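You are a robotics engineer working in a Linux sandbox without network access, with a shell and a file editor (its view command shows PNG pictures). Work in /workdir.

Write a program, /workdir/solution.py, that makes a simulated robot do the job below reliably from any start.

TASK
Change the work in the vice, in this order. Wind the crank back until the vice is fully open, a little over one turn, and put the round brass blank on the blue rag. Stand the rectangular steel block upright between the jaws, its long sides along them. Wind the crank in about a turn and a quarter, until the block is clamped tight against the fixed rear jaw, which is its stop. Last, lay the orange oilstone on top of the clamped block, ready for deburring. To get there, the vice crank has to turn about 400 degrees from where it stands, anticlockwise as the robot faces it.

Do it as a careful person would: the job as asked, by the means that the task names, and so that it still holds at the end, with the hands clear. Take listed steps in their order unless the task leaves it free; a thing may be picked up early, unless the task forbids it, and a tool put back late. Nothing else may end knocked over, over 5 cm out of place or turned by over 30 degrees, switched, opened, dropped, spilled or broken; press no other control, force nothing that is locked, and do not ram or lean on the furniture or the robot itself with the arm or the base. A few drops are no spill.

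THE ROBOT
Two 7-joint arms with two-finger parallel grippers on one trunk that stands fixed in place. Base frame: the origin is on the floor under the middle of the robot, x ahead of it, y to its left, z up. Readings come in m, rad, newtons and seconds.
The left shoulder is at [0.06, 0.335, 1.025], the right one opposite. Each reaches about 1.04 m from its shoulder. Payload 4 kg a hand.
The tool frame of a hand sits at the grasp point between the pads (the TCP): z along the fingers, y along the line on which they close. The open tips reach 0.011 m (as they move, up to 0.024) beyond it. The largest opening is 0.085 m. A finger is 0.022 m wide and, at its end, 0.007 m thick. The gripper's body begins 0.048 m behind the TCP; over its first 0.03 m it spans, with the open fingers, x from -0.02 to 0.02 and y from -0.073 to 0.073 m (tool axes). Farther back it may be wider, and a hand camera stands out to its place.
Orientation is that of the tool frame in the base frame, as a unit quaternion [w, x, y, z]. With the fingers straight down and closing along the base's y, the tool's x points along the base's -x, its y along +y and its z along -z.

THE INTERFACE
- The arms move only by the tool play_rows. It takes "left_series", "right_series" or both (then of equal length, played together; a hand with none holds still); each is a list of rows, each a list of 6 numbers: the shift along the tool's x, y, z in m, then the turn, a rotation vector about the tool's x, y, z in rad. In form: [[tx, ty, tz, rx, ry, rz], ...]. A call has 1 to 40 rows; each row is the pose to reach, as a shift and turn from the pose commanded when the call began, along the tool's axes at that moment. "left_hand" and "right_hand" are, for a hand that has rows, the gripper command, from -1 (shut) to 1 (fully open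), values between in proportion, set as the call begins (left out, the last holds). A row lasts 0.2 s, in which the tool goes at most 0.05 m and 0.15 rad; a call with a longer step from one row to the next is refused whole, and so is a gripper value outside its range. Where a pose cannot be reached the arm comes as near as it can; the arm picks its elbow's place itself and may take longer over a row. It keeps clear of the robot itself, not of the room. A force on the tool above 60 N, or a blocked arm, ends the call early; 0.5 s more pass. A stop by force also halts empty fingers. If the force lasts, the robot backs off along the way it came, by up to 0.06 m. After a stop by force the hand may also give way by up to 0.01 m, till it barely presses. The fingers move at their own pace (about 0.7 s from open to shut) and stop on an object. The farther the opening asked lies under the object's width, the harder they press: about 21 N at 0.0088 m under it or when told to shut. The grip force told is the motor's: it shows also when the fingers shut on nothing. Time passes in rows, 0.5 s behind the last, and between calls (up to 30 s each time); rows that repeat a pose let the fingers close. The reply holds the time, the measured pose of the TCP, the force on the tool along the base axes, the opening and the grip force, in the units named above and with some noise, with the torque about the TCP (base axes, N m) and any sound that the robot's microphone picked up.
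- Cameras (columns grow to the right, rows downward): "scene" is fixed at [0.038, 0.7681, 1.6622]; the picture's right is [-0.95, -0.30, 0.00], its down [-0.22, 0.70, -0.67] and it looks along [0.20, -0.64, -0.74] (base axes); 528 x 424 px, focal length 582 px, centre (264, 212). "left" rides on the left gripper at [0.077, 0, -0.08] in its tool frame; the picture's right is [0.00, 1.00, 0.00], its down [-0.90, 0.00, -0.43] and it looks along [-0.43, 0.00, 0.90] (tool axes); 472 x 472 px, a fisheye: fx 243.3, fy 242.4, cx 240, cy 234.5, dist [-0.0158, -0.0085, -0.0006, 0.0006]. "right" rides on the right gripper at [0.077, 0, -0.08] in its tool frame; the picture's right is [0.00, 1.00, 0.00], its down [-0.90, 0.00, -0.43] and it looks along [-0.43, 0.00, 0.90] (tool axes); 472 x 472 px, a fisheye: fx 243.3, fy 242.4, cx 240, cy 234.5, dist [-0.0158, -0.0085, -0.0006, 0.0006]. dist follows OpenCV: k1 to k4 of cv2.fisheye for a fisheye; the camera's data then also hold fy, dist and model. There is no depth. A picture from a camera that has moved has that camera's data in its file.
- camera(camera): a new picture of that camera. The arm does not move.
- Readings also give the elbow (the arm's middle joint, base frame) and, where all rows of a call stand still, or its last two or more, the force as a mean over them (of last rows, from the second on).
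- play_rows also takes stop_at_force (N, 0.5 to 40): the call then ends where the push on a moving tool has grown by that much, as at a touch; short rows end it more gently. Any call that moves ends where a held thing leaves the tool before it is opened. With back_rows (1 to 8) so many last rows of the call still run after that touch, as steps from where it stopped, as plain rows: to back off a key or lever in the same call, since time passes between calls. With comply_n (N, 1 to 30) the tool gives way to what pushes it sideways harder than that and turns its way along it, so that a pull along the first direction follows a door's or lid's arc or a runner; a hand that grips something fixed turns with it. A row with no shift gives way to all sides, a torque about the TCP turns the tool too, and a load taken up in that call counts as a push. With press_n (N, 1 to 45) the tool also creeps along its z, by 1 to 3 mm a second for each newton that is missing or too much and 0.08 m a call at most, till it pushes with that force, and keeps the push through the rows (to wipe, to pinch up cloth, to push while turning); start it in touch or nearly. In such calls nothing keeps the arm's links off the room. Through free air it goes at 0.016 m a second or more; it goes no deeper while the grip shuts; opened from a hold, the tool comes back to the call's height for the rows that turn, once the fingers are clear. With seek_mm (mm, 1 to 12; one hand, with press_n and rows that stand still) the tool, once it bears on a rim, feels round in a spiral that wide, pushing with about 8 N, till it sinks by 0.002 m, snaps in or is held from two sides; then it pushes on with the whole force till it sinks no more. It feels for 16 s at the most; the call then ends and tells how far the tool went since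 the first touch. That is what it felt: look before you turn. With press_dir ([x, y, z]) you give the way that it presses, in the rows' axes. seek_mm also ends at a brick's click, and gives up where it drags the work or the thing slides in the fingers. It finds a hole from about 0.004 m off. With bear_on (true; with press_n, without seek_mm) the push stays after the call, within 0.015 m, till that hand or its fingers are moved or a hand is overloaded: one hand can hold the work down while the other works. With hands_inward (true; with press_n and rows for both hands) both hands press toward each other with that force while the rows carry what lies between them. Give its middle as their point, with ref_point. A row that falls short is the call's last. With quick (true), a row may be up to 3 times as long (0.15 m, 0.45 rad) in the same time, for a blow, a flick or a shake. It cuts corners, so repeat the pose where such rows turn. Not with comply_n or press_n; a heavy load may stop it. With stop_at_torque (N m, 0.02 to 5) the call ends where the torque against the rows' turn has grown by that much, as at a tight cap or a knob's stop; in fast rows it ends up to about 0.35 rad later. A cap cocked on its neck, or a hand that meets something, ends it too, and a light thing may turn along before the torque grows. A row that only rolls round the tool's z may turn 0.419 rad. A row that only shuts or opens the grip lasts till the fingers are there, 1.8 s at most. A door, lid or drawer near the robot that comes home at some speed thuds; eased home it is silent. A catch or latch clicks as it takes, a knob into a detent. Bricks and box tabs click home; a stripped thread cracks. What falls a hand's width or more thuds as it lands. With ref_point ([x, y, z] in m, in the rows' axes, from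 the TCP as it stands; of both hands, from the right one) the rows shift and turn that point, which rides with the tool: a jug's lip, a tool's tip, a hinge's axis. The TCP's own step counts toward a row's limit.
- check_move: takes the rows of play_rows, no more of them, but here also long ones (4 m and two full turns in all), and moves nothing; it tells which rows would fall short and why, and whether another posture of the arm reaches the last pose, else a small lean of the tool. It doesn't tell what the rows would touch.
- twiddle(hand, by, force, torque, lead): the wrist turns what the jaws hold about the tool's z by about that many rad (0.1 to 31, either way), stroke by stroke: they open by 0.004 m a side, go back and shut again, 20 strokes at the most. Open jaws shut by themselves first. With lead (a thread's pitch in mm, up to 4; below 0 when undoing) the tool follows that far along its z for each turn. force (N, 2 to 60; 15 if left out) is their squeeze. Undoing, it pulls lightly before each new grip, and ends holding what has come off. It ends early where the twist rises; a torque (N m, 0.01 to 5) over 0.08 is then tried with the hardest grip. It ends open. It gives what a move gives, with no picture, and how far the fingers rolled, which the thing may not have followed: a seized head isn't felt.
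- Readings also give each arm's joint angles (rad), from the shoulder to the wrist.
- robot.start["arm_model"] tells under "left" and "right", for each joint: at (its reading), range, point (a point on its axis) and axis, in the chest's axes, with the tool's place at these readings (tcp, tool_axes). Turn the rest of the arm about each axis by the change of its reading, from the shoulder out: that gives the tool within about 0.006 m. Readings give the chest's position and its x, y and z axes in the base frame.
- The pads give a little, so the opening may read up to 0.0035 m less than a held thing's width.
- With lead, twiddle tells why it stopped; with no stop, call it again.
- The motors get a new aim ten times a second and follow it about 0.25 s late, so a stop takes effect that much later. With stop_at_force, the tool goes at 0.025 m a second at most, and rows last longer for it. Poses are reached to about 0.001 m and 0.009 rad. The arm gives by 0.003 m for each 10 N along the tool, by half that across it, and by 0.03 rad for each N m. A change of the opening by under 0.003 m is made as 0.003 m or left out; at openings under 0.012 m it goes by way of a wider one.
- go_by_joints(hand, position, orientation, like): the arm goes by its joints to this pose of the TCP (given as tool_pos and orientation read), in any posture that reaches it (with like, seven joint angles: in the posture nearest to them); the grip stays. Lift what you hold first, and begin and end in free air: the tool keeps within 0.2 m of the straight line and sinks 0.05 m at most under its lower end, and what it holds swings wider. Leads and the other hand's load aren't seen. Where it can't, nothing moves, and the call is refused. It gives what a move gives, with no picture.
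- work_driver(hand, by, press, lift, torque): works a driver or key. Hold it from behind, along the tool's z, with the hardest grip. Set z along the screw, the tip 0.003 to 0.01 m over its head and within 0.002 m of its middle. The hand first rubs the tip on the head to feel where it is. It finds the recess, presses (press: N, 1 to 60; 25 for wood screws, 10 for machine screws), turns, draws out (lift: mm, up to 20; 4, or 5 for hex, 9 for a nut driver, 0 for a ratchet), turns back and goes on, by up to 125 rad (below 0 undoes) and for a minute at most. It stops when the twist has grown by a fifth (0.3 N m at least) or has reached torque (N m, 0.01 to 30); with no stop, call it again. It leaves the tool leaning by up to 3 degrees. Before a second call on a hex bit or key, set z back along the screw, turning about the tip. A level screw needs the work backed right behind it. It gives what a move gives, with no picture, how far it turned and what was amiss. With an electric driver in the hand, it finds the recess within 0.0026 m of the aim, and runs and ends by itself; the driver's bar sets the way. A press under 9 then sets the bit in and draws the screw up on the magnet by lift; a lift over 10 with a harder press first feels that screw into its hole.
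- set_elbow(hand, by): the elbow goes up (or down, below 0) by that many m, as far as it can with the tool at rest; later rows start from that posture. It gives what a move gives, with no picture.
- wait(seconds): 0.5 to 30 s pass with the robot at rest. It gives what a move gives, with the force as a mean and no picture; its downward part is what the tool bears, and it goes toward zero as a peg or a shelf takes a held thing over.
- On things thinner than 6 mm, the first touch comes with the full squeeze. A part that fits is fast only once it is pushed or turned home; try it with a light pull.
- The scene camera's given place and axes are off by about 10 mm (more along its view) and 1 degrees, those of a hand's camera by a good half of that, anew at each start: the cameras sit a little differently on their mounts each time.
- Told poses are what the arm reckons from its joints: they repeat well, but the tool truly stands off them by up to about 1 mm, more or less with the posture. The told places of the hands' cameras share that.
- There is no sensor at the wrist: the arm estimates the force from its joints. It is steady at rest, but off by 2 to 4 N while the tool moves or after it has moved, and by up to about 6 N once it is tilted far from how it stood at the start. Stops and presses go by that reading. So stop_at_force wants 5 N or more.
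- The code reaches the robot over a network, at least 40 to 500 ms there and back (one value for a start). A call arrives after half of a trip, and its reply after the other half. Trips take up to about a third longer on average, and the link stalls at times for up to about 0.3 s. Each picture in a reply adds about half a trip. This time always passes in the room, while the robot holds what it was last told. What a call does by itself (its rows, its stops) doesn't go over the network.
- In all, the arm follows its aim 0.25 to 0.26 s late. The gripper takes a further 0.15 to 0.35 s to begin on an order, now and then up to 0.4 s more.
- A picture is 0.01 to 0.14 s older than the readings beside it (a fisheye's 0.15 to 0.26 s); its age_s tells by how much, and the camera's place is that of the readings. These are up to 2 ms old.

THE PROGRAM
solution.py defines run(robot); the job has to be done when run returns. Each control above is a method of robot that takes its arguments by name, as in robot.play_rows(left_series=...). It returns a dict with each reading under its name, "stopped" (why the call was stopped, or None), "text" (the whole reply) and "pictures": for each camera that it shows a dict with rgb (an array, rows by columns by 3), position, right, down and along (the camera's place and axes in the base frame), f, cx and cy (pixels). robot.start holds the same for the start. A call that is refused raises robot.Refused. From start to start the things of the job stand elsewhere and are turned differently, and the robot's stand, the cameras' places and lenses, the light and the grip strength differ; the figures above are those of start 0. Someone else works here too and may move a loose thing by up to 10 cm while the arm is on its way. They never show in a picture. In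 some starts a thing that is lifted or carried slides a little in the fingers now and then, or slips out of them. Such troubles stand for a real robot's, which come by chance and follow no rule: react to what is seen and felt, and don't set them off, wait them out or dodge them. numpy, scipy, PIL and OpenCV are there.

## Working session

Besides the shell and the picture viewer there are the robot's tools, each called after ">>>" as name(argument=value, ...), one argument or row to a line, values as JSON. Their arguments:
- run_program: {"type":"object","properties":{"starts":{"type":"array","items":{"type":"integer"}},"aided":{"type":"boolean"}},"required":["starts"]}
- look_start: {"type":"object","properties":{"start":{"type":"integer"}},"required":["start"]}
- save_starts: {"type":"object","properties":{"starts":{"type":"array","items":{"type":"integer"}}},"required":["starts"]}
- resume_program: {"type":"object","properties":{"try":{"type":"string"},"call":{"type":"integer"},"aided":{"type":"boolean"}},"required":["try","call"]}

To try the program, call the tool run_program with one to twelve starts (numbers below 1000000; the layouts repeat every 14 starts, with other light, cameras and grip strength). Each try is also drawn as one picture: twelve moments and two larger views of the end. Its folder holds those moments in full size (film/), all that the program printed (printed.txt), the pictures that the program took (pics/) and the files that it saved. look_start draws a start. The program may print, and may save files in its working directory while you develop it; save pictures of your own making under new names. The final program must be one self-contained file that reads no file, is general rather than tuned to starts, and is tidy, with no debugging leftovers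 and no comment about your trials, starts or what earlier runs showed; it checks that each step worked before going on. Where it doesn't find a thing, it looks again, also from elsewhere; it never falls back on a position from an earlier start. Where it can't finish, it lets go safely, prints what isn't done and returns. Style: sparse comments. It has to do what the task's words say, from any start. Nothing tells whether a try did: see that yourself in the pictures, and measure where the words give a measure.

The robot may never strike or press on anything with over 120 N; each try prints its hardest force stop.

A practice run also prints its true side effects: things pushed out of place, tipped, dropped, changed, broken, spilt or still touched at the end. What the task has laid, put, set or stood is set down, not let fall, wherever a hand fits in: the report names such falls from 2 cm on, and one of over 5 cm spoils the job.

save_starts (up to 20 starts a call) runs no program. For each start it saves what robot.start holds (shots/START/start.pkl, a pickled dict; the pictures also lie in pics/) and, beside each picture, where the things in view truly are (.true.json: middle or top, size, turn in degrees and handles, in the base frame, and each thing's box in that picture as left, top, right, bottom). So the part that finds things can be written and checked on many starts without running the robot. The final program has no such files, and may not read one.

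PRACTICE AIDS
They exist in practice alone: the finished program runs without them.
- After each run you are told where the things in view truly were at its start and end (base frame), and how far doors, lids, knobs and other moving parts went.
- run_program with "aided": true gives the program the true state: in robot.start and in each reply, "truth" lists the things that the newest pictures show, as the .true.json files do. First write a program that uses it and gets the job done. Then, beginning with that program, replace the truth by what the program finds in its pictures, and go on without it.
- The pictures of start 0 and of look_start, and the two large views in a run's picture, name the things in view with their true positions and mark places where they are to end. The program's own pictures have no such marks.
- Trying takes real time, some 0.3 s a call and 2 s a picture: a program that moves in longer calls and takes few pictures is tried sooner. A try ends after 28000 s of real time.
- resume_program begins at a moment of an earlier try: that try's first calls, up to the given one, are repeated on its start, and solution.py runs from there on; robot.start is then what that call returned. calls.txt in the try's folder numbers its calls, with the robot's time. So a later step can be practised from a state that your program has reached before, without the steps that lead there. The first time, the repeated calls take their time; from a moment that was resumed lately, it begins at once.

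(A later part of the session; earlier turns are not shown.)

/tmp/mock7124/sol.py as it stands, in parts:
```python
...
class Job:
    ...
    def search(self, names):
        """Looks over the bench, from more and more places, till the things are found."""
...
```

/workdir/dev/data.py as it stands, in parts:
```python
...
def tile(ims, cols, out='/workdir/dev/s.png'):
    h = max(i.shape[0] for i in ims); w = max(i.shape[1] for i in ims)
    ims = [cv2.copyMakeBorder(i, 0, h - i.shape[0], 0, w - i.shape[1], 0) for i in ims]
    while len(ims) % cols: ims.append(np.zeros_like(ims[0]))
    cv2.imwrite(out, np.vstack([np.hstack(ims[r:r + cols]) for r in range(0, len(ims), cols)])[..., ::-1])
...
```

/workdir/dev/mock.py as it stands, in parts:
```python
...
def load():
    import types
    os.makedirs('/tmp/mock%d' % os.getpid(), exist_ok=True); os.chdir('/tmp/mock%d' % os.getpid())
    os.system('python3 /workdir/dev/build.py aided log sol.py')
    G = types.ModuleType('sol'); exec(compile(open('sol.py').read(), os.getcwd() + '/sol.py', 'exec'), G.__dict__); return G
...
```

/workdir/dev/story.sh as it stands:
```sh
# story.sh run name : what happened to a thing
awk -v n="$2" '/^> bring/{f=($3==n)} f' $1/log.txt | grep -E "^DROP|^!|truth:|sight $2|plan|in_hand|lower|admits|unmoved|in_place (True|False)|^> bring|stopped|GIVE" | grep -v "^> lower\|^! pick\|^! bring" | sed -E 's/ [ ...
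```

>>> run_program(
  starts=[50,51,52,53,54,55,56,57],
  aided=true,
)

```text
start 50: the program ran to its end; ended at 1232 s after 429 calls; force stops 0; side effects: vice block tipped; rag was pushed out of place; vice block was dropped, not set down; blank was dropped, not set down; short brass blank was let fall 9 cm into its place; milled steel block was let fall 11 cm into its place; picture: runs/017_start50/film.png
truly, at the start (base frame, m): vice crank middle [0.292, 0.154, 0.907], turned to 399.6 degrees (shut 0.0, open 3312.0); short brass blank middle [0.405, 0.193, 0.925], turned 180.0 degrees; blue rag middle [0.416, 0.43, 0.863], its own corners [[0.309, 0.521, 0.863], [0.329, 0.323, 0.866], [0.525, 0.34, 0.864], [0.508, 0.536, 0.863]], 100% lying open; milled steel block middle [0.586, 0.251, 0.89], turned -96.0 degrees; vice jaws top [0.402, 0.17, 0.905], turned -90.0 degrees; oilstone middle [0.551, 0.076, 0.872], turned 54.0 degrees; vice jaw middle [0.367, 0.17, 0.922], slid to 0.0056 (shut -0.002, open 0.046); gauge lever middle [0.411, 0.676, 1.157], turned to 0.0 degrees (shut 0.0, open 70.0); gauge on button middle [0.432, 0.712, 1.093], slid to -0.0 (shut 0.0, open 0.004); cleaner start button middle [0.572, 0.378, 0.902], slid to -0.0 (shut 0.0, open 0.004); cleaner stop button middle [0.572, 0.343, 0.902], slid to -0.0 (shut 0.0, open 0.004); cleaner lid middle [0.684, 0.44, 1.031], turned to -0.0 degrees (shut 0.0, open 104.0); cleaner timer middle [0.565, 0.488, 0.9], turned to -45.0 degrees (shut -45.0, open 45.0); cleaner power switch middle [0.567, 0.536, 0.898], turned to -22.0 degrees (shut -22.0, open 22.0); gauge zero button middle [0.432, 0.748, 1.093], slid to -0.0 (shut 0.0, open 0.004); gauge probe middle [0.465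, 0.73, 1.055], slid to 0.0 (shut 0.0, open 0.105)
truly, at the end (base frame, m): vice crank middle [0.292, 0.17, 0.913], turned to 0.9 degrees (shut 0.0, open 3312.0); short brass blank middle [0.411, 0.341, 0.882], turned 30.0 degrees; blue rag middle [0.413, 0.342, 0.864], its own corners [[0.33, 0.455, 0.863], [0.302, 0.258, 0.866], [0.498, 0.241, 0.865], [0.527, 0.423, 0.863]], 99% lying open; milled steel block middle [0.54, 0.201, 0.88], turned -106.0 degrees; vice jaws top [0.402, 0.17, 0.905], turned -90.0 degrees; oilstone middle [0.551, 0.076, 0.872], turned 54.0 degrees
truly, parts that move: vice crank turns from 0 (shut) to 3312 (open) degrees: 399.6 at the start, -0 to 399.6 on the way, 0.9 at the end; vice jaw slides from -2 (shut) to 46 (open) mm: 5.6 at the start, 0 to 5.6 on the way, 0 at the end; gauge lever turns from 0 (shut) to 70 (open) degrees: 0 at the start, 0 to 0 on the way, 0 at the end; gauge on button slides from 0 (shut) to 4 (open) mm: -0 at the start, -0 to -0 on the way, -0 at the end; cleaner start button slides from 0 (shut) to 4 (open) mm: -0 at the start, -0 to -0 on the way, -0 at the end; cleaner stop button slides from 0 (shut) to 4 (open) mm: -0 at the start, -0 to -0 on the way, -0 at the end; cleaner lid turns from 0 (shut) to 104 (open) degrees: -0 at the start, -0 to -0 on the way, -0 at the end; cleaner timer turns from -45 (shut) to 45 (open) degrees: -45 at the start, -45 to -45 on the way, -45 at the end
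Could not yet put the blank on the rag: the blank is not in the fingers
Could not yet put the blank on the rag: the blank does not go down into its place
Could not yet put the blank on the rag: the blank is not yet in its place
Could not yet stand the block between the jaws: the block is not in the fingers
Could not yet stand the block between the jaws: the fingers did not get round the block
Could not yet stand the block between the jaws: the fingers did not get round the block
Could not yet stand the block between the jaws: the fingers did not get round the block
Could not yet stand the block between the jaws: the fingers did not get round the block
GIVE UP block
Done.

start 51: the program ran to its end; ended at 795 s after 328 calls; force stops 0; side effects: none; picture: runs/017_start51/film.png
truly, at the start (base frame, m): vice crank middle [0.316, -0.027, 0.907], turned to 399.6 degrees (shut 0.0, open 3312.0); short brass blank middle [0.423, -0.079, 0.925], turned 135.0 degrees; blue rag middle [0.598, 0.081, 0.863], its own corners [[0.587, 0.221, 0.863], [0.461, 0.066, 0.866], [0.612, -0.059, 0.864], [0.738, 0.091, 0.863]], 100% lying open; milled steel block middle [0.528, -0.148, 0.89], turned 140.0 degrees; vice jaws top [0.404, -0.093, 0.905], turned -135.0 degrees; oilstone middle [0.418, -0.251, 0.872], turned 115.0 degrees; vice jaw middle [0.38, -0.069, 0.922], slid to 0.0056 (shut -0.002, open 0.046); scrap tin middle [0.566, -0.325, 0.89], turned -135.0 degrees; steel offcut middle [0.583, -0.33, 0.869], turned -135.0 degrees; cleaner stop button middle [0.647, -0.091, 0.902], slid to -0.0 (shut 0.0, open 0.004); cleaner start button middle [0.671, -0.066, 0.902], slid to -0.0 (shut 0.0, open 0.004); cleaner lid middle [0.795, -0.101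, 1.031], turned to -0.0 degrees (shut 0.0, open 104.0); gauge lever middle [0.768, 0.259, 1.157], turned to 0.0 degrees (shut 0.0, open 70.0); ultrasonic cleaner plug middle [0.805, -0.409, 1.02], turned -135.0 degrees
truly, at the end (base frame, m): vice crank middle [0.309, -0.033, 0.884], turned to 459.1 degrees (shut 0.0, open 3312.0); short brass blank middle [0.596, 0.086, 0.882], turned 150.0 degrees; blue rag middle [0.621, 0.103, 0.863], its own corners [[0.615, 0.243, 0.863], [0.483, 0.094, 0.866], [0.626, -0.037, 0.864], [0.761, 0.107, 0.863]], 100% lying open; milled steel block middle [0.407, -0.096, 0.935], turned 45.0 degrees; vice jaws top [0.404, -0.093, 0.905], turned -135.0 degrees; oilstone middle [0.407, -0.095, 0.979], turned -135.0 degrees
truly, parts that move: vice crank turns from 0 (shut) to 3312 (open) degrees: 399.6 at the start, 0.5 to 459.2 on the way, 459.1 at the end; vice jaw slides from -2 (shut) to 46 (open) mm: 5.6 at the start, 0 to 6.4 on the way, 6.4 at the end; cleaner stop button slides from 0 (shut) to 4 (open) mm: -0 at the start, -0 to -0 on the way, -0 at the end; cleaner start button slides from 0 (shut) to 4 (open) mm: -0 at the start, -0 to -0 on the way, -0 at the end; cleaner lid turns from 0 (shut) to 104 (open) degrees: -0 at the start, -0 to -0 on the way, -0 at the end; gauge lever turns from 0 (shut) to 70 (open) degrees: 0 at the start, 0 to 0 on the way, 0 at the end; cleaner timer turns from -45 (shut) to 45 (open) degrees: -45 at the start, -45 to -45 on the way, -45 at the end; cleaner power switch turns from -22 (shut) to 22 (open) degrees: -22 at the start, -22 to -22 on the way, -22 at the end
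Could not yet put the blank on the rag: the blank is not in the fingers
Could not yet stand the block between the jaws: the block is not in the fingers
Could not yet lay the oilstone on the block: the stone is not in the fingers
Done.

start 52: the program ran to its end; ended at 814 s after 331 calls; force stops 0; side effects: none; picture: runs/017_start52/film.png
truly, at the start (base frame, m): vice crank middle [0.316, -0.027, 0.907], turned to 399.6 degrees (shut 0.0, open 3312.0); short brass blank middle [0.423, -0.079, 0.925], turned 135.0 degrees; blue rag middle [0.598, 0.081, 0.863], its own corners [[0.587, 0.221, 0.863], [0.461, 0.066, 0.866], [0.612, -0.059, 0.864], [0.738, 0.091, 0.863]], 100% lying open; milled steel block middle [0.614, -0.172, 0.89], turned 151.0 degrees; vice jaws top [0.404, -0.093, 0.905], turned -135.0 degrees; oilstone middle [0.608, -0.418, 0.872], turned 60.0 degrees; vice jaw middle [0.38, -0.069, 0.922], slid to 0.0056 (shut -0.002, open 0.046); emergency stop middle [0.616, -0.354, 1.335], slid to 0.0 (shut 0.0, open 0.008); cleaner stop button middle [0.647, -0.091, 0.902], slid to -0.0 (shut 0.0, open 0.004); shut button middle [0.698, -0.294, 1.335], slid to -0.0 (shut 0.0, open 0.004); cleaner start button middle [0.671, -0.066, 0.902], slid to -0.0 (shut 0.0, open 0.004); scrap tin middle [0.566, -0.325, 0.89], turned -135.0 degrees; steel offcut middle [0.561, -0.308, 0.871], turned -135.0 degrees; gauge lever middle [0.768, 0.259, 1.157], turned to 0.0 degrees (shut 0.0, open 70.0); open button middle [0.736, -0.255, 1.335], slid to -0.0 (shut 0.0, open 0.004)
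truly, at the end (base frame, m): vice crank middle [0.309, -0.033, 0.884], turned to 458.9 degrees (shut 0.0, open 3312.0); short brass blank middle [0.6, 0.085, 0.882], turned -31.0 degrees; blue rag middle [0.598, 0.08, 0.863], its own corners [[0.586, 0.22, 0.863], [0.461, 0.065, 0.866], [0.612, -0.06, 0.864], [0.738, 0.091, 0.863]], 100% lying open; milled steel block middle [0.407, -0.095, 0.935], turned 45.0 degrees; vice jaws top [0.404, -0.093, 0.905], turned -135.0 degrees; oilstone middle [0.408, -0.095, 0.977], turned -135.0 degrees
truly, parts that move: vice crank turns from 0 (shut) to 3312 (open) degrees: 399.6 at the start, 0 to 459 on the way, 458.9 at the end; vice jaw slides from -2 (shut) to 46 (open) mm: 5.6 at the start, 0 to 6.4 on the way, 6.4 at the end; emergency stop slides from 0 (shut) to 8 (open) mm: 0 at the start, 0 to 0 on the way, 0 at the end; cleaner stop button slides from 0 (shut) to 4 (open) mm: -0 at the start, -0 to -0 on the way, -0 at the end; shut button slides from 0 (shut) to 4 (open) mm: -0 at the start, -0 to -0 on the way, -0 at the end; cleaner start button slides from 0 (shut) to 4 (open) mm: -0 at the start, -0 to -0 on the way, -0 at the end; gauge lever turns from 0 (shut) to 70 (open) degrees: 0 at the start, 0 to 0 on the way, 0 at the end; open button slides from 0 (shut) to 4 (open) mm: -0 at the start, -0 to -0 on the way, -0 at the end
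Could not yet put the blank on the rag: the blank is not in the fingers
Could not yet stand the block between the jaws: the block is not in the fingers
Could not yet lay the oilstone on the block: the stone is not in the fingers
Done.

start 53: the program ran to its end; ended at 873 s after 366 calls; force stops 0; side effects: none; picture: runs/017_start53/film.png
truly, at the start (base frame, m): vice crank middle [0.242, -0.196, 0.907], turned to 399.6 degrees (shut 0.0, open 3312.0); short brass blank middle [0.355, -0.157, 0.925], turned 180.0 degrees; blue rag middle [0.366, 0.08, 0.863], its own corners [[0.259, 0.171, 0.863], [0.279, -0.027, 0.866], [0.475, -0.01, 0.864], [0.458, 0.186, 0.863]], 100% lying open; milled steel block middle [0.503, -0.092, 0.89], turned -54.0 degrees; vice jaws top [0.352, -0.18, 0.905], turned -90.0 degrees; oilstone middle [0.557, -0.243, 0.872], turned 89.0 degrees; cleaner lid middle [0.634, 0.09, 1.031], turned to -0.0 degrees (shut 0.0, open 104.0); vice jaw middle [0.317, -0.18, 0.922], slid to 0.0056 (shut -0.002, open 0.046); gauge lever middle [0.361, 0.326, 1.157], turned to 0.0 degrees (shut 0.0, open 70.0); cleaner start button middle [0.522, 0.028, 0.902], slid to -0.0 (shut 0.0, open 0.004); cleaner stop button middle [0.522, -0.007, 0.902], slid to -0.0 (shut 0.0, open 0.004); cleaner timer middle [0.515, 0.138, 0.9], turned to -45.0 degrees (shut -45.0, open 45.0); ultrasonic cleaner middle [0.64, 0.09, 0.944], turned -90.0 degrees; gauge on button middle [0.382, 0.362, 1.093], slid to -0.0 (shut 0.0, open 0.004); cleaner power switch middle [0.517, 0.186, 0.898], turned to -22.0 degrees (shut -22.0, open 22.0); gauge probe middle [0.415, 0.38, 1.055], slid to 0.0 (shut 0.0, open 0.105)
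truly, at the end (base frame, m): vice crank middle [0.242, -0.205, 0.887], turned to 451.7 degrees (shut 0.0, open 3312.0); short brass blank middle [0.36, 0.081, 0.882], turned -150.0 degrees; blue rag middle [0.366, 0.08, 0.863], its own corners [[0.259, 0.171, 0.863], [0.279, -0.027, 0.866], [0.475, -0.009, 0.864], [0.458, 0.186, 0.863]], 100% lying open; milled steel block middle [0.355, -0.179, 0.935], turned -90.0 degrees; vice jaws top [0.352, -0.18, 0.905], turned -90.0 degrees; oilstone middle [0.356, -0.178, 0.977], turned 90.0 degrees; gauge lever middle [0.361, 0.326, 1.157], turned to 0.0 degrees (shut 0.0, open 70.0); gauge on button middle [0.382, 0.362, 1.093], slid to -0.0 (shut 0.0, open 0.004); gauge probe middle [0.415, 0.38, 1.055], slid to 0.0 (shut 0.0, open 0.105)
truly, parts that move: vice crank turns from 0 (shut) to 3312 (open) degrees: 399.6 at the start, -0 to 451.7 on the way, 451.7 at the end; cleaner lid turns from 0 (shut) to 104 (open) degrees: -0 at the start, -0 to -0 on the way, -0 at the end; vice jaw slides from -2 (shut) to 46 (open) mm: 5.6 at the start, -0 to 6.3 on the way, 6.3 at the end; gauge lever turns from 0 (shut) to 70 (open) degrees: 0 at the start, 0 to 0 on the way, 0 at the end; cleaner start button slides from 0 (shut) to 4 (open) mm: -0 at the start, -0 to -0 on the way, -0 at the end; cleaner stop button slides from 0 (shut) to 4 (open) mm: -0 at the start, -0 to -0 on the way, -0 at the end; cleaner timer turns from -45 (shut) to 45 (open) degrees: -45 at the start, -45 to -45 on the way, -45 at the end; gauge on button slides from 0 (shut) to 4 (open) mm: -0 at the start, -0 to -0 on the way, -0 at the end
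Could not yet put the blank on the rag: the blank is not in the fingers
Could not yet stand the block between the jaws: the block is not in the fingers
Could not yet lay the oilstone on the block: the stone is not in the fingers
Done.

start 54: the program ran to its end; ended at 1061 s after 388 calls; force stops 0; side effects: none; picture: runs/017_start54/film.png
truly, at the start (base frame, m): vice crank middle [0.292, 0.254, 0.907], turned to 399.6 degrees (shut 0.0, open 3312.0); short brass blank middle [0.405, 0.293, 0.925], turned 180.0 degrees; blue rag middle [0.416, 0.53, 0.863], its own corners [[0.309, 0.621, 0.863], [0.329, 0.423, 0.866], [0.525, 0.44, 0.864], [0.508, 0.636, 0.863]], 100% lying open; milled steel block middle [0.542, 0.324, 0.89], turned -127.0 degrees; vice jaws top [0.402, 0.27, 0.905], turned -90.0 degrees; oilstone middle [0.697, 0.363, 0.872], turned -42.0 degrees; cleaner stop button middle [0.572, 0.443, 0.902], slid to -0.0 (shut 0.0, open 0.004); cleaner start button middle [0.572, 0.478, 0.902], slid to -0.0 (shut 0.0, open 0.004); cleaner lid middle [0.684, 0.54, 1.031], turned to -0.0 degrees (shut 0.0, open 104.0); vice jaw middle [0.367, 0.27, 0.922], slid to 0.0056 (shut -0.002, open 0.046); cleaner timer middle [0.565, 0.588, 0.9], turned to -45.0 degrees (shut -45.0, open 45.0); cleaner power switch middle [0.567, 0.636, 0.898], turned to -22.0 degrees (shut -22.0, open 22.0); gauge lever middle [0.411, 0.776, 1.157], turned to 0.0 degrees (shut 0.0, open 70.0); ultrasonic cleaner middle [0.69, 0.54, 0.944], turned -90.0 degrees; gauge on button middle [0.432, 0.812, 1.093], slid to -0.0 (shut 0.0, open 0.004); gauge probe middle [0.465, 0.83, 1.055], slid to 0.0 (shut 0.0, open 0.105)
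truly, at the end (base frame, m): vice crank middle [0.292, 0.245, 0.884], turned to 458.6 degrees (shut 0.0, open 3312.0); short brass blank middle [0.417, 0.533, 0.882], turned -150.0 degrees; blue rag middle [0.416, 0.53, 0.863], its own corners [[0.309, 0.621, 0.863], [0.329, 0.423, 0.866], [0.525, 0.44, 0.864], [0.508, 0.636, 0.863]], 100% lying open; milled steel block middle [0.405, 0.27, 0.935], turned -90.0 degrees; vice jaws top [0.402, 0.27, 0.905], turned -90.0 degrees; oilstone middle [0.405, 0.272, 0.977], turned -90.0 degrees; gauge lever middle [0.411, 0.776, 1.157], turned to 0.0 degrees (shut 0.0, open 70.0); gauge on button middle [0.432, 0.812, 1.093], slid to -0.0 (shut 0.0, open 0.004)
truly, parts that move: vice crank turns from 0 (shut) to 3312 (open) degrees: 399.6 at the start, 0.2 to 458.7 on the way, 458.6 at the end; cleaner stop button slides from 0 (shut) to 4 (open) mm: -0 at the start, -0 to -0 on the way, -0 at the end; cleaner start button slides from 0 (shut) to 4 (open) mm: -0 at the start, -0 to -0 on the way, -0 at the end; cleaner lid turns from 0 (shut) to 104 (open) degrees: -0 at the start, -0 to -0 on the way, -0 at the end; vice jaw slides from -2 (shut) to 46 (open) mm: 5.6 at the start, 0 to 6.4 on the way, 6.4 at the end; cleaner timer turns from -45 (shut) to 45 (open) degrees: -45 at the start, -45 to -45 on the way, -45 at the end; cleaner power switch turns from -22 (shut) to 22 (open) degrees: -22 at the start, -22 to -22 on the way, -22 at the end; gauge lever turns from 0 (shut) to 70 (open) degrees: 0 at the start, 0 to 0 on the way, 0 at the end
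Could not yet put the blank on the rag: the blank is not in the fingers
Could not yet stand the block between the jaws: the block is not in the fingers
Could not yet lay the oilstone on the block: the stone is not in the fingers
Could not yet lay the oilstone on the block: the fingers did not get round the stone
Done.

start 55: the program ran to its end; ended at 1188 s after 443 calls; force stops 0; side effects: none; picture: runs/017_start55/film.png
truly, at the start (base frame, m): vice crank middle [0.457, 0.044, 0.907], turned to 399.6 degrees (shut 0.0, open 3312.0); short brass blank middle [0.564, -0.008, 0.925], turned 135.0 degrees; blue rag middle [0.74, 0.151, 0.863], its own corners [[0.728, 0.292, 0.863], [0.603, 0.137, 0.866], [0.753, 0.011, 0.864], [0.88, 0.161, 0.863]], 100% lying open; milled steel block middle [0.751, -0.138, 0.89], turned -171.0 degrees; vice jaws top [0.546, -0.023, 0.905], turned -135.0 degrees; oilstone middle [0.632, -0.131, 0.872], turned 79.0 degrees; vice jaw middle [0.521, 0.002, 0.922], slid to 0.0056 (shut -0.002, open 0.046); scrap tin middle [0.707, -0.254, 0.89], turned -135.0 degrees; steel offcut middle [0.702, -0.237, 0.871], turned -135.0 degrees; steel offcut middle [0.725, -0.259, 0.869], turned -135.0 degrees; emergency stop middle [0.757, -0.283, 1.335], slid to 0.0 (shut 0.0, open 0.008)
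truly, at the end (base frame, m): vice crank middle [0.451, 0.037, 0.884], turned to 459.8 degrees (shut 0.0, open 3312.0); short brass blank middle [0.738, 0.156, 0.882], turned 118.0 degrees; blue rag middle [0.745, 0.154, 0.863], its own corners [[0.729, 0.294, 0.863], [0.608, 0.136, 0.866], [0.763, 0.015, 0.864], [0.885, 0.169, 0.863]], 100% lying open; milled steel block middle [0.548, -0.025, 0.935], turned 45.0 degrees; vice jaws top [0.546, -0.023, 0.905], turned -135.0 degrees; oilstone middle [0.548, -0.025, 0.977], turned 45.0 degrees
truly, parts that move: vice crank turns from 0 (shut) to 3312 (open) degrees: 399.6 at the start, 0.3 to 459.8 on the way, 459.8 at the end; vice jaw slides from -2 (shut) to 46 (open) mm: 5.6 at the start, 0 to 6.4 on the way, 6.4 at the end; emergency stop slides from 0 (shut) to 8 (open) mm: 0 at the start, 0 to 0 on the way, 0 at the end; cleaner stop button slides from 0 (shut) to 4 (open) mm: -0 at the start, -0 to -0 on the way, -0 at the end; cleaner start button slides from 0 (shut) to 4 (open) mm: -0 at the start, -0 to -0 on the way, -0 at the end; cleaner timer turns from -45 (shut) to 45 (open) degrees: -45 at the start, -45 to -45 on the way, -45 at the end; cleaner lid turns from 0 (shut) to 104 (open) degrees: -0 at the start, -0 to -0 on the way, -0 at the end; cleaner power switch turns from -22 (shut) to 22 (open) degrees: -22 at the start, -22 to -22 on the way, -22 at the end
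Could not yet put the blank on the rag: the blank is not in the fingers
Could not yet stand the block between the jaws: the block is not in the fingers
Could not yet stand the block between the jaws: the block is not yet in its place
Could not yet stand the block between the jaws: the block is not yet in its place
Could not yet lay the oilstone on the block: the stone is not in the fingers
Done.

start 56: the program ran to its end; ended at 1089 s after 423 calls; force stops 0; side effects: none; picture: runs/017_start56/film.png
truly, at the start (base frame, m): vice crank middle [0.242, 0.154, 0.907], turned to 399.6 degrees (shut 0.0, open 3312.0); short brass blank middle [0.355, 0.193, 0.925], turned 180.0 degrees; blue rag middle [0.366, 0.43, 0.863], its own corners [[0.259, 0.521, 0.863], [0.279, 0.323, 0.866], [0.475, 0.34, 0.864], [0.458, 0.536, 0.863]], 100% lying open; milled steel block middle [0.352, 0.28, 0.89], turned 79.0 degrees; vice jaws top [0.352, 0.17, 0.905], turned -90.0 degrees; oilstone middle [0.429, 0.069, 0.872], turned -1.0 degrees; gauge lever middle [0.361, 0.676, 1.157], turned to 0.0 degrees (shut 0.0, open 70.0); gauge on button middle [0.382, 0.712, 1.093], slid to -0.0 (shut 0.0, open 0.004); gauge zero button middle [0.382, 0.748, 1.093], slid to -0.0 (shut 0.0, open 0.004); gauge probe middle [0.415, 0.73, 1.055], slid to 0.0 (shut 0.0, open 0.105); vice jaw middle [0.317, 0.17, 0.922], slid to 0.0056 (shut -0.002, open 0.046); cleaner timer middle [0.515, 0.488, 0.9], turned to -45.0 degrees (shut -45.0, open 45.0); cleaner power switch middle [0.517, 0.536, 0.898], turned to -22.0 degrees (shut -22.0, open 22.0); cleaner lid middle [0.634, 0.44, 1.031], turned to -0.0 degrees (shut 0.0, open 104.0); scrap tin middle [0.63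, 0.12, 0.89], turned -90.0 degrees; cleaner start button middle [0.522, 0.378, 0.902], slid to -0.0 (shut 0.0, open 0.004)
truly, at the end (base frame, m): vice crank middle [0.242, 0.145, 0.885], turned to 457.1 degrees (shut 0.0, open 3312.0); short brass blank middle [0.365, 0.432, 0.882], turned -151.0 degrees; blue rag middle [0.363, 0.432, 0.864], its own corners [[0.27, 0.535, 0.863], [0.26, 0.347, 0.866], [0.454, 0.326, 0.864], [0.466, 0.524, 0.863]], 97% lying open; milled steel block middle [0.355, 0.169, 0.935], turned -90.0 degrees; vice jaws top [0.352, 0.17, 0.905], turned -90.0 degrees; oilstone middle [0.356, 0.171, 0.979], turned 90.0 degrees; gauge probe middle [0.415, 0.73, 1.055], slid to 0.0 (shut 0.0, open 0.105)
truly, parts that move: vice crank turns from 0 (shut) to 3312 (open) degrees: 399.6 at the start, -0 to 459 on the way, 457.1 at the end; gauge lever turns from 0 (shut) to 70 (open) degrees: 0 at the start, 0 to 0 on the way, 0 at the end; gauge on button slides from 0 (shut) to 4 (open) mm: -0 at the start, -0 to -0 on the way, -0 at the end; gauge zero button slides from 0 (shut) to 4 (open) mm: -0 at the start, -0 to -0 on the way, -0 at the end; gauge probe slides from 0 (shut) to 105 (open) mm: 0 at the start, 0 to 0 on the way, 0 at the end; vice jaw slides from -2 (shut) to 46 (open) mm: 5.6 at the start, -0 to 6.4 on the way, 6.3 at the end; cleaner timer turns from -45 (shut) to 45 (open) degrees: -45 at the start, -45 to -45 on the way, -45 at the end; cleaner power switch turns from -22 (shut) to 22 (open) degrees: -22 at the start, -22 to -22 on the way, -22 at the end
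Could not yet put the blank on the rag: the blank is not in the fingers
Could not yet stand the block between the jaws: the block is not in the fingers
Could not yet stand the block between the jaws: the block is not yet in its place
Could not yet lay the oilstone on the block: the stone is not in the fingers
Done.

start 57: the program ran to its end; ended at 948 s after 371 calls; force stops 0; side effects: none; picture: runs/017_start57/film.png
truly, at the start (base frame, m): vice crank middle [0.351, -0.063, 0.907], turned to 399.6 degrees (shut 0.0, open 3312.0); short brass blank middle [0.458, -0.114, 0.925], turned 135.0 degrees; blue rag middle [0.634, 0.045, 0.863], its own corners [[0.622, 0.185, 0.863], [0.497, 0.031, 0.866], [0.647, -0.095, 0.864], [0.774, 0.055, 0.863]], 100% lying open; milled steel block middle [0.623, -0.223, 0.89], turned 34.0 degrees; vice jaws top [0.44, -0.129, 0.905], turned -135.0 degrees; oilstone middle [0.525, -0.061, 0.872], turned 124.0 degrees; vice jaw middle [0.415, -0.104, 0.922], slid to 0.0056 (shut -0.002, open 0.046); scrap tin middle [0.601, -0.361, 0.89], turned -135.0 degrees; steel offcut middle [0.596, -0.343, 0.871], turned -135.0 degrees; steel offcut middle [0.588, -0.373, 0.868], turned -135.0 degrees; steel offcut middle [0.618, -0.365, 0.869], turned -135.0 degrees
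truly, at the end (base frame, m): vice crank middle [0.345, -0.069, 0.884], turned to 458.5 degrees (shut 0.0, open 3312.0); short brass blank middle [0.631, 0.048, 0.882], turned 29.0 degrees; blue rag middle [0.634, 0.045, 0.863], its own corners [[0.622, 0.185, 0.863], [0.496, 0.032, 0.866], [0.648, -0.095, 0.864], [0.774, 0.055, 0.863]], 100% lying open; milled steel block middle [0.442, -0.131, 0.935], turned 45.0 degrees; oilstone middle [0.443, -0.131, 0.977], turned -135.0 degrees
truly, parts that move: vice crank turns from 0 (shut) to 3312 (open) degrees: 399.6 at the start, 0 to 458.6 on the way, 458.5 at the end; vice jaw slides from -2 (shut) to 46 (open) mm: 5.6 at the start, 0 to 6.4 on the way, 6.4 at the end; cleaner stop button slides from 0 (shut) to 4 (open) mm: -0 at the start, -0 to -0 on the way, -0 at the end; cleaner start button slides from 0 (shut) to 4 (open) mm: -0 at the start, -0 to -0 on the way, -0 at the end; cleaner timer turns from -45 (shut) to 45 (open) degrees: -45 at the start, -45 to -45 on the way, -45 at the end; cleaner lid turns from 0 (shut) to 104 (open) degrees: -0 at the start, -0 to -0 on the way, -0 at the end; cleaner power switch turns from -22 (shut) to 22 (open) degrees: -22 at the start, -22 to -22 on the way, -22 at the end; gauge lever turns from 0 (shut) to 70 (open) degrees: 0 at the start, 0 to 0 on the way, 0 at the end
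Could not yet put the blank on the rag: the blank is not in the fingers
Could not yet put the blank on the rag: the blank is not in the fingers
Could not yet stand the block between the jaws: the block is not in the fingers
Could not yet lay the oilstone on the block: the stone is not in the fingers
Done.
```

```bash
cd /workdir && bash dev/story.sh runs/017_start50 blank 150 | head -60; echo; bash dev/story.sh runs/017_start50 block 150 | head -40
```

```text
> bring blank
   plan left 0.05 open 0.074 tilt [0. 0.] dz 0.0096 way 18 cost 0.00
   sight blank 1 [4, 23, 65] yaw 0 zz 1.00 ERR [1.5, -0.0, -0.1] 0.1 m 21 e 0.65 t 0.76
   plan left 0.05 open 0.074 tilt [0. 0.] dz 0.0096 way 18 cost 0.00
   sight blank 1 [6, 24, 65] yaw 1 zz 1.00 ERR [3.0, 0.3, -0.1] 0.5 m 9 e 0.56 t 0.63
   unmoved True
   truth: blank [0.405, 0.193, 0.925] 180.0 -> [0.408, 0.284, 0.975] -155.0 90
DROP blank 10 18 [  8. 115. 116.]
   truth: blank [0.408, 0.284, 0.975] -155.0 -> [0.404, 0.303, 0.88] -152.0 90
> bring blank
   sight blank 3 [1, 132, 20] yaw 28 zz 1.00 ERR [1.1, 0.0, -0.1] -0.3 m 55 e 0.70 t 0.63
   sight blank 3 [1, 133, 20] yaw 28 zz 1.00 ERR [0.8, 0.1, -0.1] -0.2 m 70 e 0.75 t 0.63
   plan left 0.05 open 0.074 tilt [0. 0.] dz 0.0096 way 9 cost 0.00
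   sight blank 1 [1, 133, 20] yaw 28 zz 1.00 ERR [1.5, 0.1, -0.1] 0.4 m 18 e 0.70 t 0.56
   plan left 0.05 open 0.074 tilt [0. 0.] dz 0.0096 way 9 cost 0.00
   sight blank 1 [1, 133, 20] yaw 27 zz 1.00 ERR [1.5, 0.9, -0.1] -1.2 m 11 e 0.52 t 0.60
   unmoved True
   truth: blank [0.402, 0.302, 0.88] -152.0 -> [0.41, 0.421, 0.882] -120.0 91
   truth: blue rag [0.417, 0.43, 0.863] None -> [0.412, 0.446, 0.863] None None
   in_hand kept [15, 262, 52] yaw 60 zz 1.00 ERR [5.8, 11.8, 30.1] -0.1
   admits True
165 403.6  {'left': 5, 'stop_at_force': 7} p [0.4179, 0.4313, 0.9218] F [1.2, -0.1, 0.8] gap 0.0495 26.0 STOP 3 (left hand): the force on the tool cha
   lower False
168 406.4  {'left': 5, 'stop_at_force': 7} p [0.4186, 0.4324, 0.9218] F [1.6, 1.5, 0.6] gap 0.0495 25.1 STOP 2 (left hand): the force on the tool chan
   lower False
171 409.2  {'left': 5, 'stop_at_force': 7} p [0.4155, 0.4312, 0.9217] F [0.7, -0.5, -1.4] gap 0.0502 25.8 STOP 3 (left hand): the force on the tool ch
   lower False
   truth: blank [0.409, 0.421, 0.882] -121.0 -> [0.414, 0.42, 0.882] -119.0 90
174 412.1  {'left': 5, 'stop_at_force': 7} p [0.4209, 0.4316, 0.9217] F [-0.5, -0.6, -0.6] gap 0.0502 25.4 STOP 3 (left hand): the force on the tool c
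   lower False
   truth: blank [0.414, 0.42, 0.882] -119.0 -> [0.408, 0.42, 0.882] -121.0 91
   truth: blue rag [0.414, 0.445, 0.863] None -> [0.411, 0.445, 0.863] None None
177 414.9  {'left': 5, 'stop_at_force': 7} p [0.4128, 0.4315, 0.9215] F [1.2, -0.6, -1.0] gap 0.0502 25.3 STOP 3 (left hand): the force on the tool ch
   lower False
! set_down the blank does not go down into its place
   truth: blank [0.407, 0.42, 0.882] -120.0 -> [0.392, 0.295, 0.882] -151.0 90
   truth: blue rag [0.41, 0.445, 0.863] None -> [0.413, 0.342, 0.864] None None
180 419.3  {'left': 5, 'stop_at_force': 7} p [0.4031, 0.3011, 0.9212] F [-0.4, -0.2, 1.8] gap 0.0502 25.3 STOP 2 (left hand): the force on the tool ch
   lower False
> bring blank
   sight blank 3 [-11, 125, 20] yaw 28 zz 1.00 ERR [-0.7, -0.5, -2.1] 0.4 m 65 e 0.75 t 0.60
   plan left 0.05 open 0.074 tilt [0. 0.] dz 0.0096 way 9 cost 0.00
   sight blank 1 [-9, 126, 20] yaw 29 zz 1.00 ERR [1.6, 0.9, -2.1] 1.0 m 24 e 0.76 t 0.64
   plan left 0.05 open 0.074 tilt [0. 0.] dz 0.0096 way 9 cost 0.00
   sight blank 1 None None
   unmoved True
   truth: blank [0.392, 0.295, 0.882] -152.0 -> [0.416, 0.43, 0.912] -121.0 91
   in_hand [0.9, 0.0, -3.3] pitch 0.0 [14, 261, 54] yaw 60 zz 1.00 ERR [0.6, 1.0, 0.8] 0.7
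   admits True
   truth: blank [0.416, 0.43, 0.913] -121.0 -> [0.416, 0.43, 0.91] -120.0 91
   truth: blank [0.416, 0.43, 0.91] -120.0 -> [0.416, 0.431, 0.89] -120.0 91
   truth: blank [0.416, 0.431, 0.89] -120.0 -> [0.417, 0.43, 0.883] -120.0 91
206 494.8  {'left': 36, 'stop_at_force': 7} p [0.418, 0.4322, 0.8905] F [1.4, 0.1, -1.1] gap 0.0502 25.9 STOP 9 (left hand): the force on the tool cha
   lower True
   truth: blank [0.419, 0.434, 0.882] -121.0 -> [0.422, 0.442, 0.882] -134.0 93
   truth: blank [0.422, 0.442, 0.882] -134.0 -> [0.428, 0.451, 0.881] 67.0 92
   sight blank 1 [25, 281, 20] yaw 61 zz 1.00 ERR [-1.4, -1.9, -0.1] -2.7 m 17 e 0.74 t 0.44
   in_place False
   truth: blank [0.429, 0.453, 0.88] 64.0 -> [0.433, 0.459, 0.88] 61.0 90
   sight blank 3 [31, 290, 20] yaw 61 zz 1.00 ERR [0.3, 0.4, -0.1] 0.5 m 53 e 0.71 t 0.50

> bring block
   plan left 0.04 open 0.064 tilt [0. 0.] dz 0.0352 way 15 cost 0.54
   sight block 1 [184, 81, 30] yaw 84 zz 1.00 ERR [0.5, -0.2, -0.1] -0.1 m 49 e 0.74 t 0.96
   plan left 0.04 open 0.064 tilt [0. 0.] dz 0.0352 way 15 cost 0.93
   sight block 1 [184, 82, 30] yaw 84 zz 1.00 ERR [0.5, 0.4, -0.1] -0.3 m 23 e 0.52 t 0.95
   unmoved True
   truth: block [0.586, 0.251, 0.89] -96.0 -> [0.536, 0.229, 0.983] -94.0 0
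DROP block 7 15 [134.  59. 123.]
   truth: block [0.536, 0.229, 0.983] -94.0 -> [0.539, 0.201, 0.88] -107.0 90
> bring block
   sight block 3 [138, 32, 20] yaw 72 zz 0.00 ERR [1.1, 0.4, -0.1] -0.8 m 90 e 0.70 t 0.96
   sight block 3 [137, 32, 20] yaw 72 zz 0.02 ERR [0.7, 0.2, -0.0] -0.6 m 97 e 0.64 t 0.97
   plan None
   plan None
   plan None
   plan None
   plan left 0.06 open 0.072 tilt [52. 40.] dz 0.0153 way 29 cost 4.35
   sight block 1 [137, 31, 20] yaw 73 zz 0.00 ERR [0.6, -0.8, -0.1] -0.0 m 48 e 0.70 t 0.94
   plan None
   plan None
   plan None
   plan None
   plan left 0.06 open 0.072 tilt [43. 50.] dz 0.0162 way 32 cost 3.42
   sight block 1 [138, 31, 20] yaw 73 zz 0.00 ERR [1.6, -0.2, -0.1] -0.1 m 10 e 0.48 t 0.85
   unmoved True
! take the fingers did not get round the block
> bring block
   sight block 3 [138, 32, 20] yaw 73 zz -0.01 ERR [0.1, 0.4, 0.3] 0.2 m 106 e 0.68 t 0.93
   plan None
   plan None
   plan None
   plan None
   plan right 0.06 open 0.072 tilt [43. 50.] dz 0.0164 way 32 cost 3.44
   sight block 1 [138, 30, 20] yaw 73 zz -0.01 ERR [0.1, -1.2, 0.3] 0.0 m 50 e 0.71 t 0.94
   plan None
   plan None
   plan None
   plan None
   plan right 0.06 open 0.072 tilt [43. 50.] dz 0.0164 way 32 cost 3.44
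   sight block 1 [138, 30, 20] yaw 74 zz -0.01 ERR [0.4, -1.4, 0.3] 0.6 m 15 e 0.58 t 0.81
```

```bash
cut -c1-170 /tmp/m3.txt | grep -v " 1 ok$" | grep -v "s ok$"; wc -l /tmp/m3.txt; pgrep -fa "fuzz|tumble" | cut -c1-80
```

```text
20 L6 7s side -28 196 70 7 the stone does not go down into its place | lay the oilstone on the block
21 L7 46s up 190 78 76 7 the stone is out of reach | lay the oilstone on the block
22 L8 7s side 149 32 176 7 the stone does not go down into its place | lay the oilstone on the block
23 L9 6s up 162 89 -134 7 the stone does not go down into its place | lay the oilstone on the block
24 L10 7s side 220 -83 87 7 the stone does not go down into its place | lay the oilstone on the block
25 L11 7s up 12 128 150 7 the stone does not go down into its place | lay the oilstone on the block
26 L12 6s side 143 -58 20 7 the stone does not go down into its place | lay the oilstone on the block
27 L13 6s up 163 -13 -136 7 the stone does not go down into its place | lay the oilstone on the block
28 L0 8s side 191 -8 115 7 the stone does not go down into its place | lay the oilstone on the block
29 L1 7s up 16 134 42 7 the stone does not go down into its place | lay the oilstone on the block
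30 L2 8s side 130 133 132 7 the stone does not go down into its place | lay the oilstone on the block
31 L3 8s up 91 100 -166 7 the stone does not go down into its place | lay the oilstone on the block
32 L4 14s side 43 103 170 7 the stone does not go down into its place | lay the oilstone on the block
33 L5 7s up 182 58 -107 7 the stone does not go down into its place | lay the oilstone on the block
46 L4 112s side 141 130 4 7 the blank is out of reach | put the blank on the rag
48 L6 178s side 162 92 131 7 the blank is out of reach | put the blank on the rag
108 L10 70s  block 124 91 -21 stone 253 10 20 Could not yet lay the oilstone on the block: the stone is out of reach | Not done: lay the oilstone on the block; check the 
112 L0 27s  block 188 -99 116 stone 396 69 174 Could not yet lay the oilstone on the block: the left arm has no free way | Done. (2)
58 /tmp/m3.txt
```

```bash
cd /workdir && grep -nE "^(15[5-9]|16[0-5]) |shot" runs/017_start50/log.txt | awk -F: '$1>215 && $1<275' | cut -c1-170 | head -24; grep -A12 "^> take block" runs/017_start50/log.txt | sed -n 14,30p | cut -c1-200; cat dev/crops.py | head -20
```

```text
219:   shot 20 left ['bring', 'recover', 'locate']
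223:   shot 21 left ['bring', 'recover', 'locate']
228:   shot 22 left ['bring', 'recover', 'locate']
238:   shot 23 left ['bring', 'pick_and_place', 'hover']
241:155 387.6  {'left': 1} p [0.4034, 0.3021, 0.9798] F [0.4, -2.2, 1.3] gap 0.0851 0.1 crank 0.9  
243:156 388.9  {'left': 1, 'left_hand': 0.74} p [0.4034, 0.3021, 0.9798] F [0.3, -2.1, 1.3] gap 0.0739 0.0 crank 0.9  
244:157 393.1  {'left': 18, 'stop_at_force': 8} p [0.4031, 0.3028, 0.8897] F [0.5, 0.7, 3.7] gap 0.0739 0.0 crank 0.9  
245:158 394.3 wait {'seconds': 0.5} crank 0.9  
246:159 394.3 camera {'camera': 'left'} crank 0.9  
247:   shot 24 left ['bring', 'pick_and_place', 'take']
250:160 397.1  {'left': 1, 'left_hand': -1.0} p [0.4033, 0.3027, 0.8899] F [0.6, 0.5, 3.6] gap 0.0502 25.9 crank 0.9  
254:161 400.1  {'left': 9} p [0.4167, 0.4319, 0.9216] F [-0.3, -0.6, 1.5] gap 0.0495 25.7 crank 0.9  
255:162 401.2 wait {'seconds': 0.5} crank 0.9  
256:163 401.2 camera {'camera': 'left'} crank 0.9  
257:   shot 25 left ['pick_and_place', 'convey', 'convey']
262:164 402.4  {'left': 1} p [0.4177, 0.4313, 0.9215] F [0.3, 0.6, 3.3] gap 0.0495 25.5 crank 0.9  
264:165 403.6  {'left': 5, 'stop_at_force': 7} p [0.4179, 0.4313, 0.9218] F [1.2, -0.1, 0.8] gap 0.0495 26.0 crank 0.9 stopped in row 3 (left hand): the force on the tool
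--
> take block
316 797.0  {'left': 1, 'left_hand': 0.69} p [0.5501, 0.1337, 0.9621] F [0.4, -2.3, 0.4] gap 0.0719 0.0 crank 0.9  
317 801.2  {'left': 18, 'stop_at_force': 8} p [0.5405, 0.1951, 0.8954] F [2.2, -1.5, 2.5] gap 0.0719 0.1 crank 0.9  
318 802.4 wait {'seconds': 0.5} crank 0.9  
319 802.4 camera {'camera': 'left'} crank 0.9  
   shot 58 left ['bring', 'pick_and_place', 'take']
   sight block 1 [138, 31, 20] yaw 73 zz 0.00 ERR [1.6, -0.2, -0.1] -0.1 m 10 e 0.48 t 0.85 2.9s
   unmoved True 2.9s
320 807.3  {'left': 1, 'left_hand': -1.0} p [0.5397, 0.194, 0.8973] F [-2.7, -0.9, 4.4] gap 0.068 25.1 crank 0.9  
! take the fingers did not get round the block
> let_go left
321 809.1  {'left': 1, 'left_hand': 0.93} p [0.5398, 0.1938, 0.8973] F [2.6, 0.6, 2.0] gap 0.0825 0.0 crank 0.9  
322 810.8  {'left': 5} p [0.5474, 0.1473, 0.9468] F [1.8, 1.3, 2.0] gap 0.0825 0.1 crank 0.9  
--
> take block
353 941.0  {'right': 1, 'right_hand': 0.69} p [0.5507, 0.1335, 0.9624] F [1.8, -0.4, -2.7] gap 0.0719 0.0 crank 0.9  
"""crops.py name run:shot ... -> zoomed crops round the thing"""
from data import *
def crop(G, s, name, half=0.06, size=300):
    b = FakeBody(); b.mounts = s['mounts']; b.tool, b.g = s['tool'], s['gap']; v = G.View(s['pic'], s['cam'], b)
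    c = np.array(s['truth'][NAMES.get(name, name)]['centre']); p = v.project(c[None])[0]; r = half * v.focal[0] / np.linalg.norm(c - v.eye)
    k = size / (2 * r); M = np.array([[k, 0, size / 2 - k * p[0]], [0, k, size / 2 - k * p[1]]])
    return cv2.warpAffine(v.rgb.astype(np.uint8), M, (size, size), flags=cv2.INTER_CUBIC)
if __name__ == '__main__':
    G = module(); ims = []
    for a in sys.argv[2:]:
        r, n = a.split(':'); s = pickle.load(open(glob.glob(f'/workdir/runs/{r}/shot%03d.pkl' % int(n))[0], 'rb'))
        im = crop(G, s, sys.argv[1]); cv2.putText(im, a[4:] + ' t%s' % s['truth'][NAMES.get(sys.argv[1], sys.argv[1])].get('tilt'), (3, 14), 0, 0.45, (255, 255, 0), 1); ims.append(im)
    tile(ims, min(len(ims), 4))
```

```bash
cd /workdir/dev && python3 - <<'EOF'
from data import *
ims=[pickle.load(open('/workdir/runs/017_start50/shot%03d.pkl'%n,'rb'))['pic']['rgb'] for n in (24,25,58)]
tile([np.asarray(i,np.uint8) for i in ims],3,'/tmp/a.png')
EOF
grep -E "hand': -1.0" ../runs/017_start50/log.txt | tail -5 | cut -c1-140
```

```text
250 599.7  {'left': 1, 'left_hand': -1.0} p [0.4334, 0.4599, 0.8899] F [0.1, -0.4, 4.0] gap 0.0502 25.7 crank 0.9  
272 639.7  {'left': 1, 'left_hand': -1.0} p [0.5851, 0.242, 0.925] F [-2.2, -0.2, 3.4] gap 0.0399 25.9 crank 0.9  
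276 646.3  {'left': 1, 'left_hand': -1.0} p [0.5025, 0.205, 1.0375] F [-0.7, 0.1, 2.1] gap 0.0 21.3 crank 0.9  
320 807.3  {'left': 1, 'left_hand': -1.0} p [0.5397, 0.194, 0.8973] F [-2.7, -0.9, 4.4] gap 0.068 25.1 crank 0.9  
357 952.0  {'right': 1, 'right_hand': -1.0} p [0.5399, 0.1937, 0.8981] F [-2.3, -4.3, 0.5] gap 0.0677 25.3 crank 0.9  
```

View /tmp/a.png

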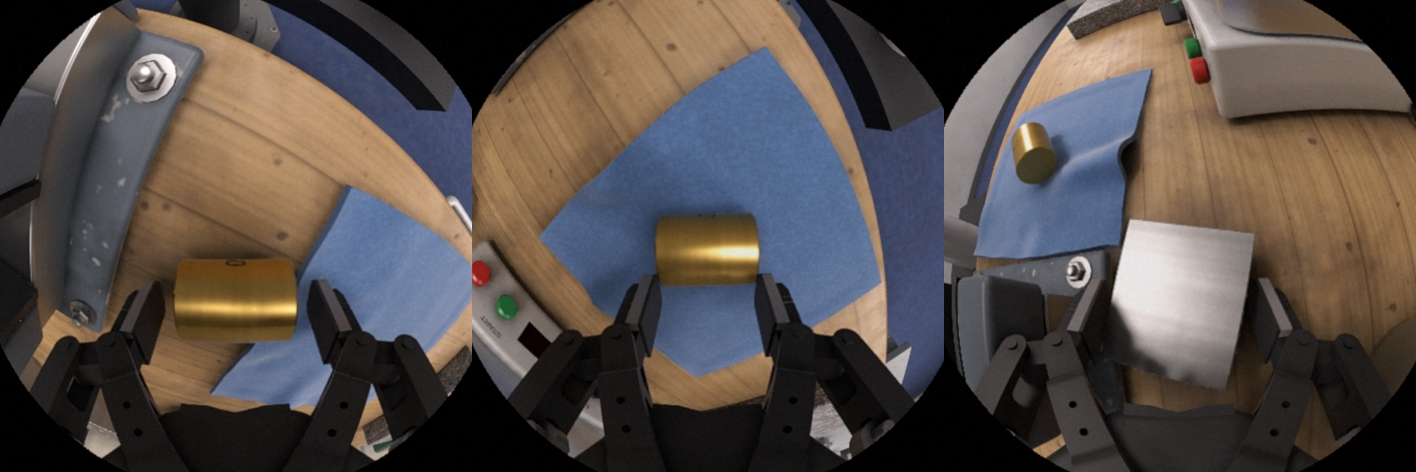

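```bash
cd /workdir && python3 - <<'EOF'
import re,glob
n=0
for r in sorted(glob.glob('runs/01[3-7]_*')):
    name=''
    for l in open(r+'/log.txt'):
        if l.startswith('> set_down'): name=l.split()[2]
        if l.startswith('   in_hand'):
            n+=1
            e=eval(re.search(r'ERR (\[.*?\])',l)[1]); d=[0,0,0] if 'kept' in l else eval(re.search(r'\[.*?\]',l)[0])
            if max(map(abs,e))>5 or max(map(abs,d))>4.5: print(r[5:],name,l.strip()[:105])
print(n)
EOF
```

```text
013_start21 stone in_hand [-8.8, -0.0, 13.0] pitch -0.8 [2, 15, 148] yaw 90 zz 1.00 ERR [-0.4, 14.2, 1.2] 0.3 0.0s
014_start20 block in_hand [-1.2, -0.0, 4.6] pitch 0.4 [0, 1, 134] yaw 90 zz 1.00 ERR [0.0, -0.4, 2.5] -0.0 0.1s
014_start23 stone in_hand [0.3, -0.0, 5.8] pitch -1.6 [3, 0, 142] yaw -90 zz 1.00 ERR [-0.3, -0.5, 1.0] 0.0 0.0s
015_start28 blank in_hand kept [10, 262, 55] yaw 90 zz 1.00 ERR [5.9, 0.1, -3.3] -0.1 0.0s
015_start36 blank in_hand [-3.4, -0.0, 6.4] pitch 0.0 [56, 322, 49] yaw 180 zz 1.00 ERR [-5.7, 2.1, -7.2] 23.8 0.0s
017_start50 blank in_hand kept [15, 262, 52] yaw 60 zz 1.00 ERR [5.8, 11.8, 30.1] -0.1 0.0s
017_start57 stone in_hand [0.3, -0.0, 6.9] pitch -0.4 [3, 1, 139] yaw -90 zz 1.00 ERR [-0.6, -1.5, 1.3] 0.0 0.0s
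123
```

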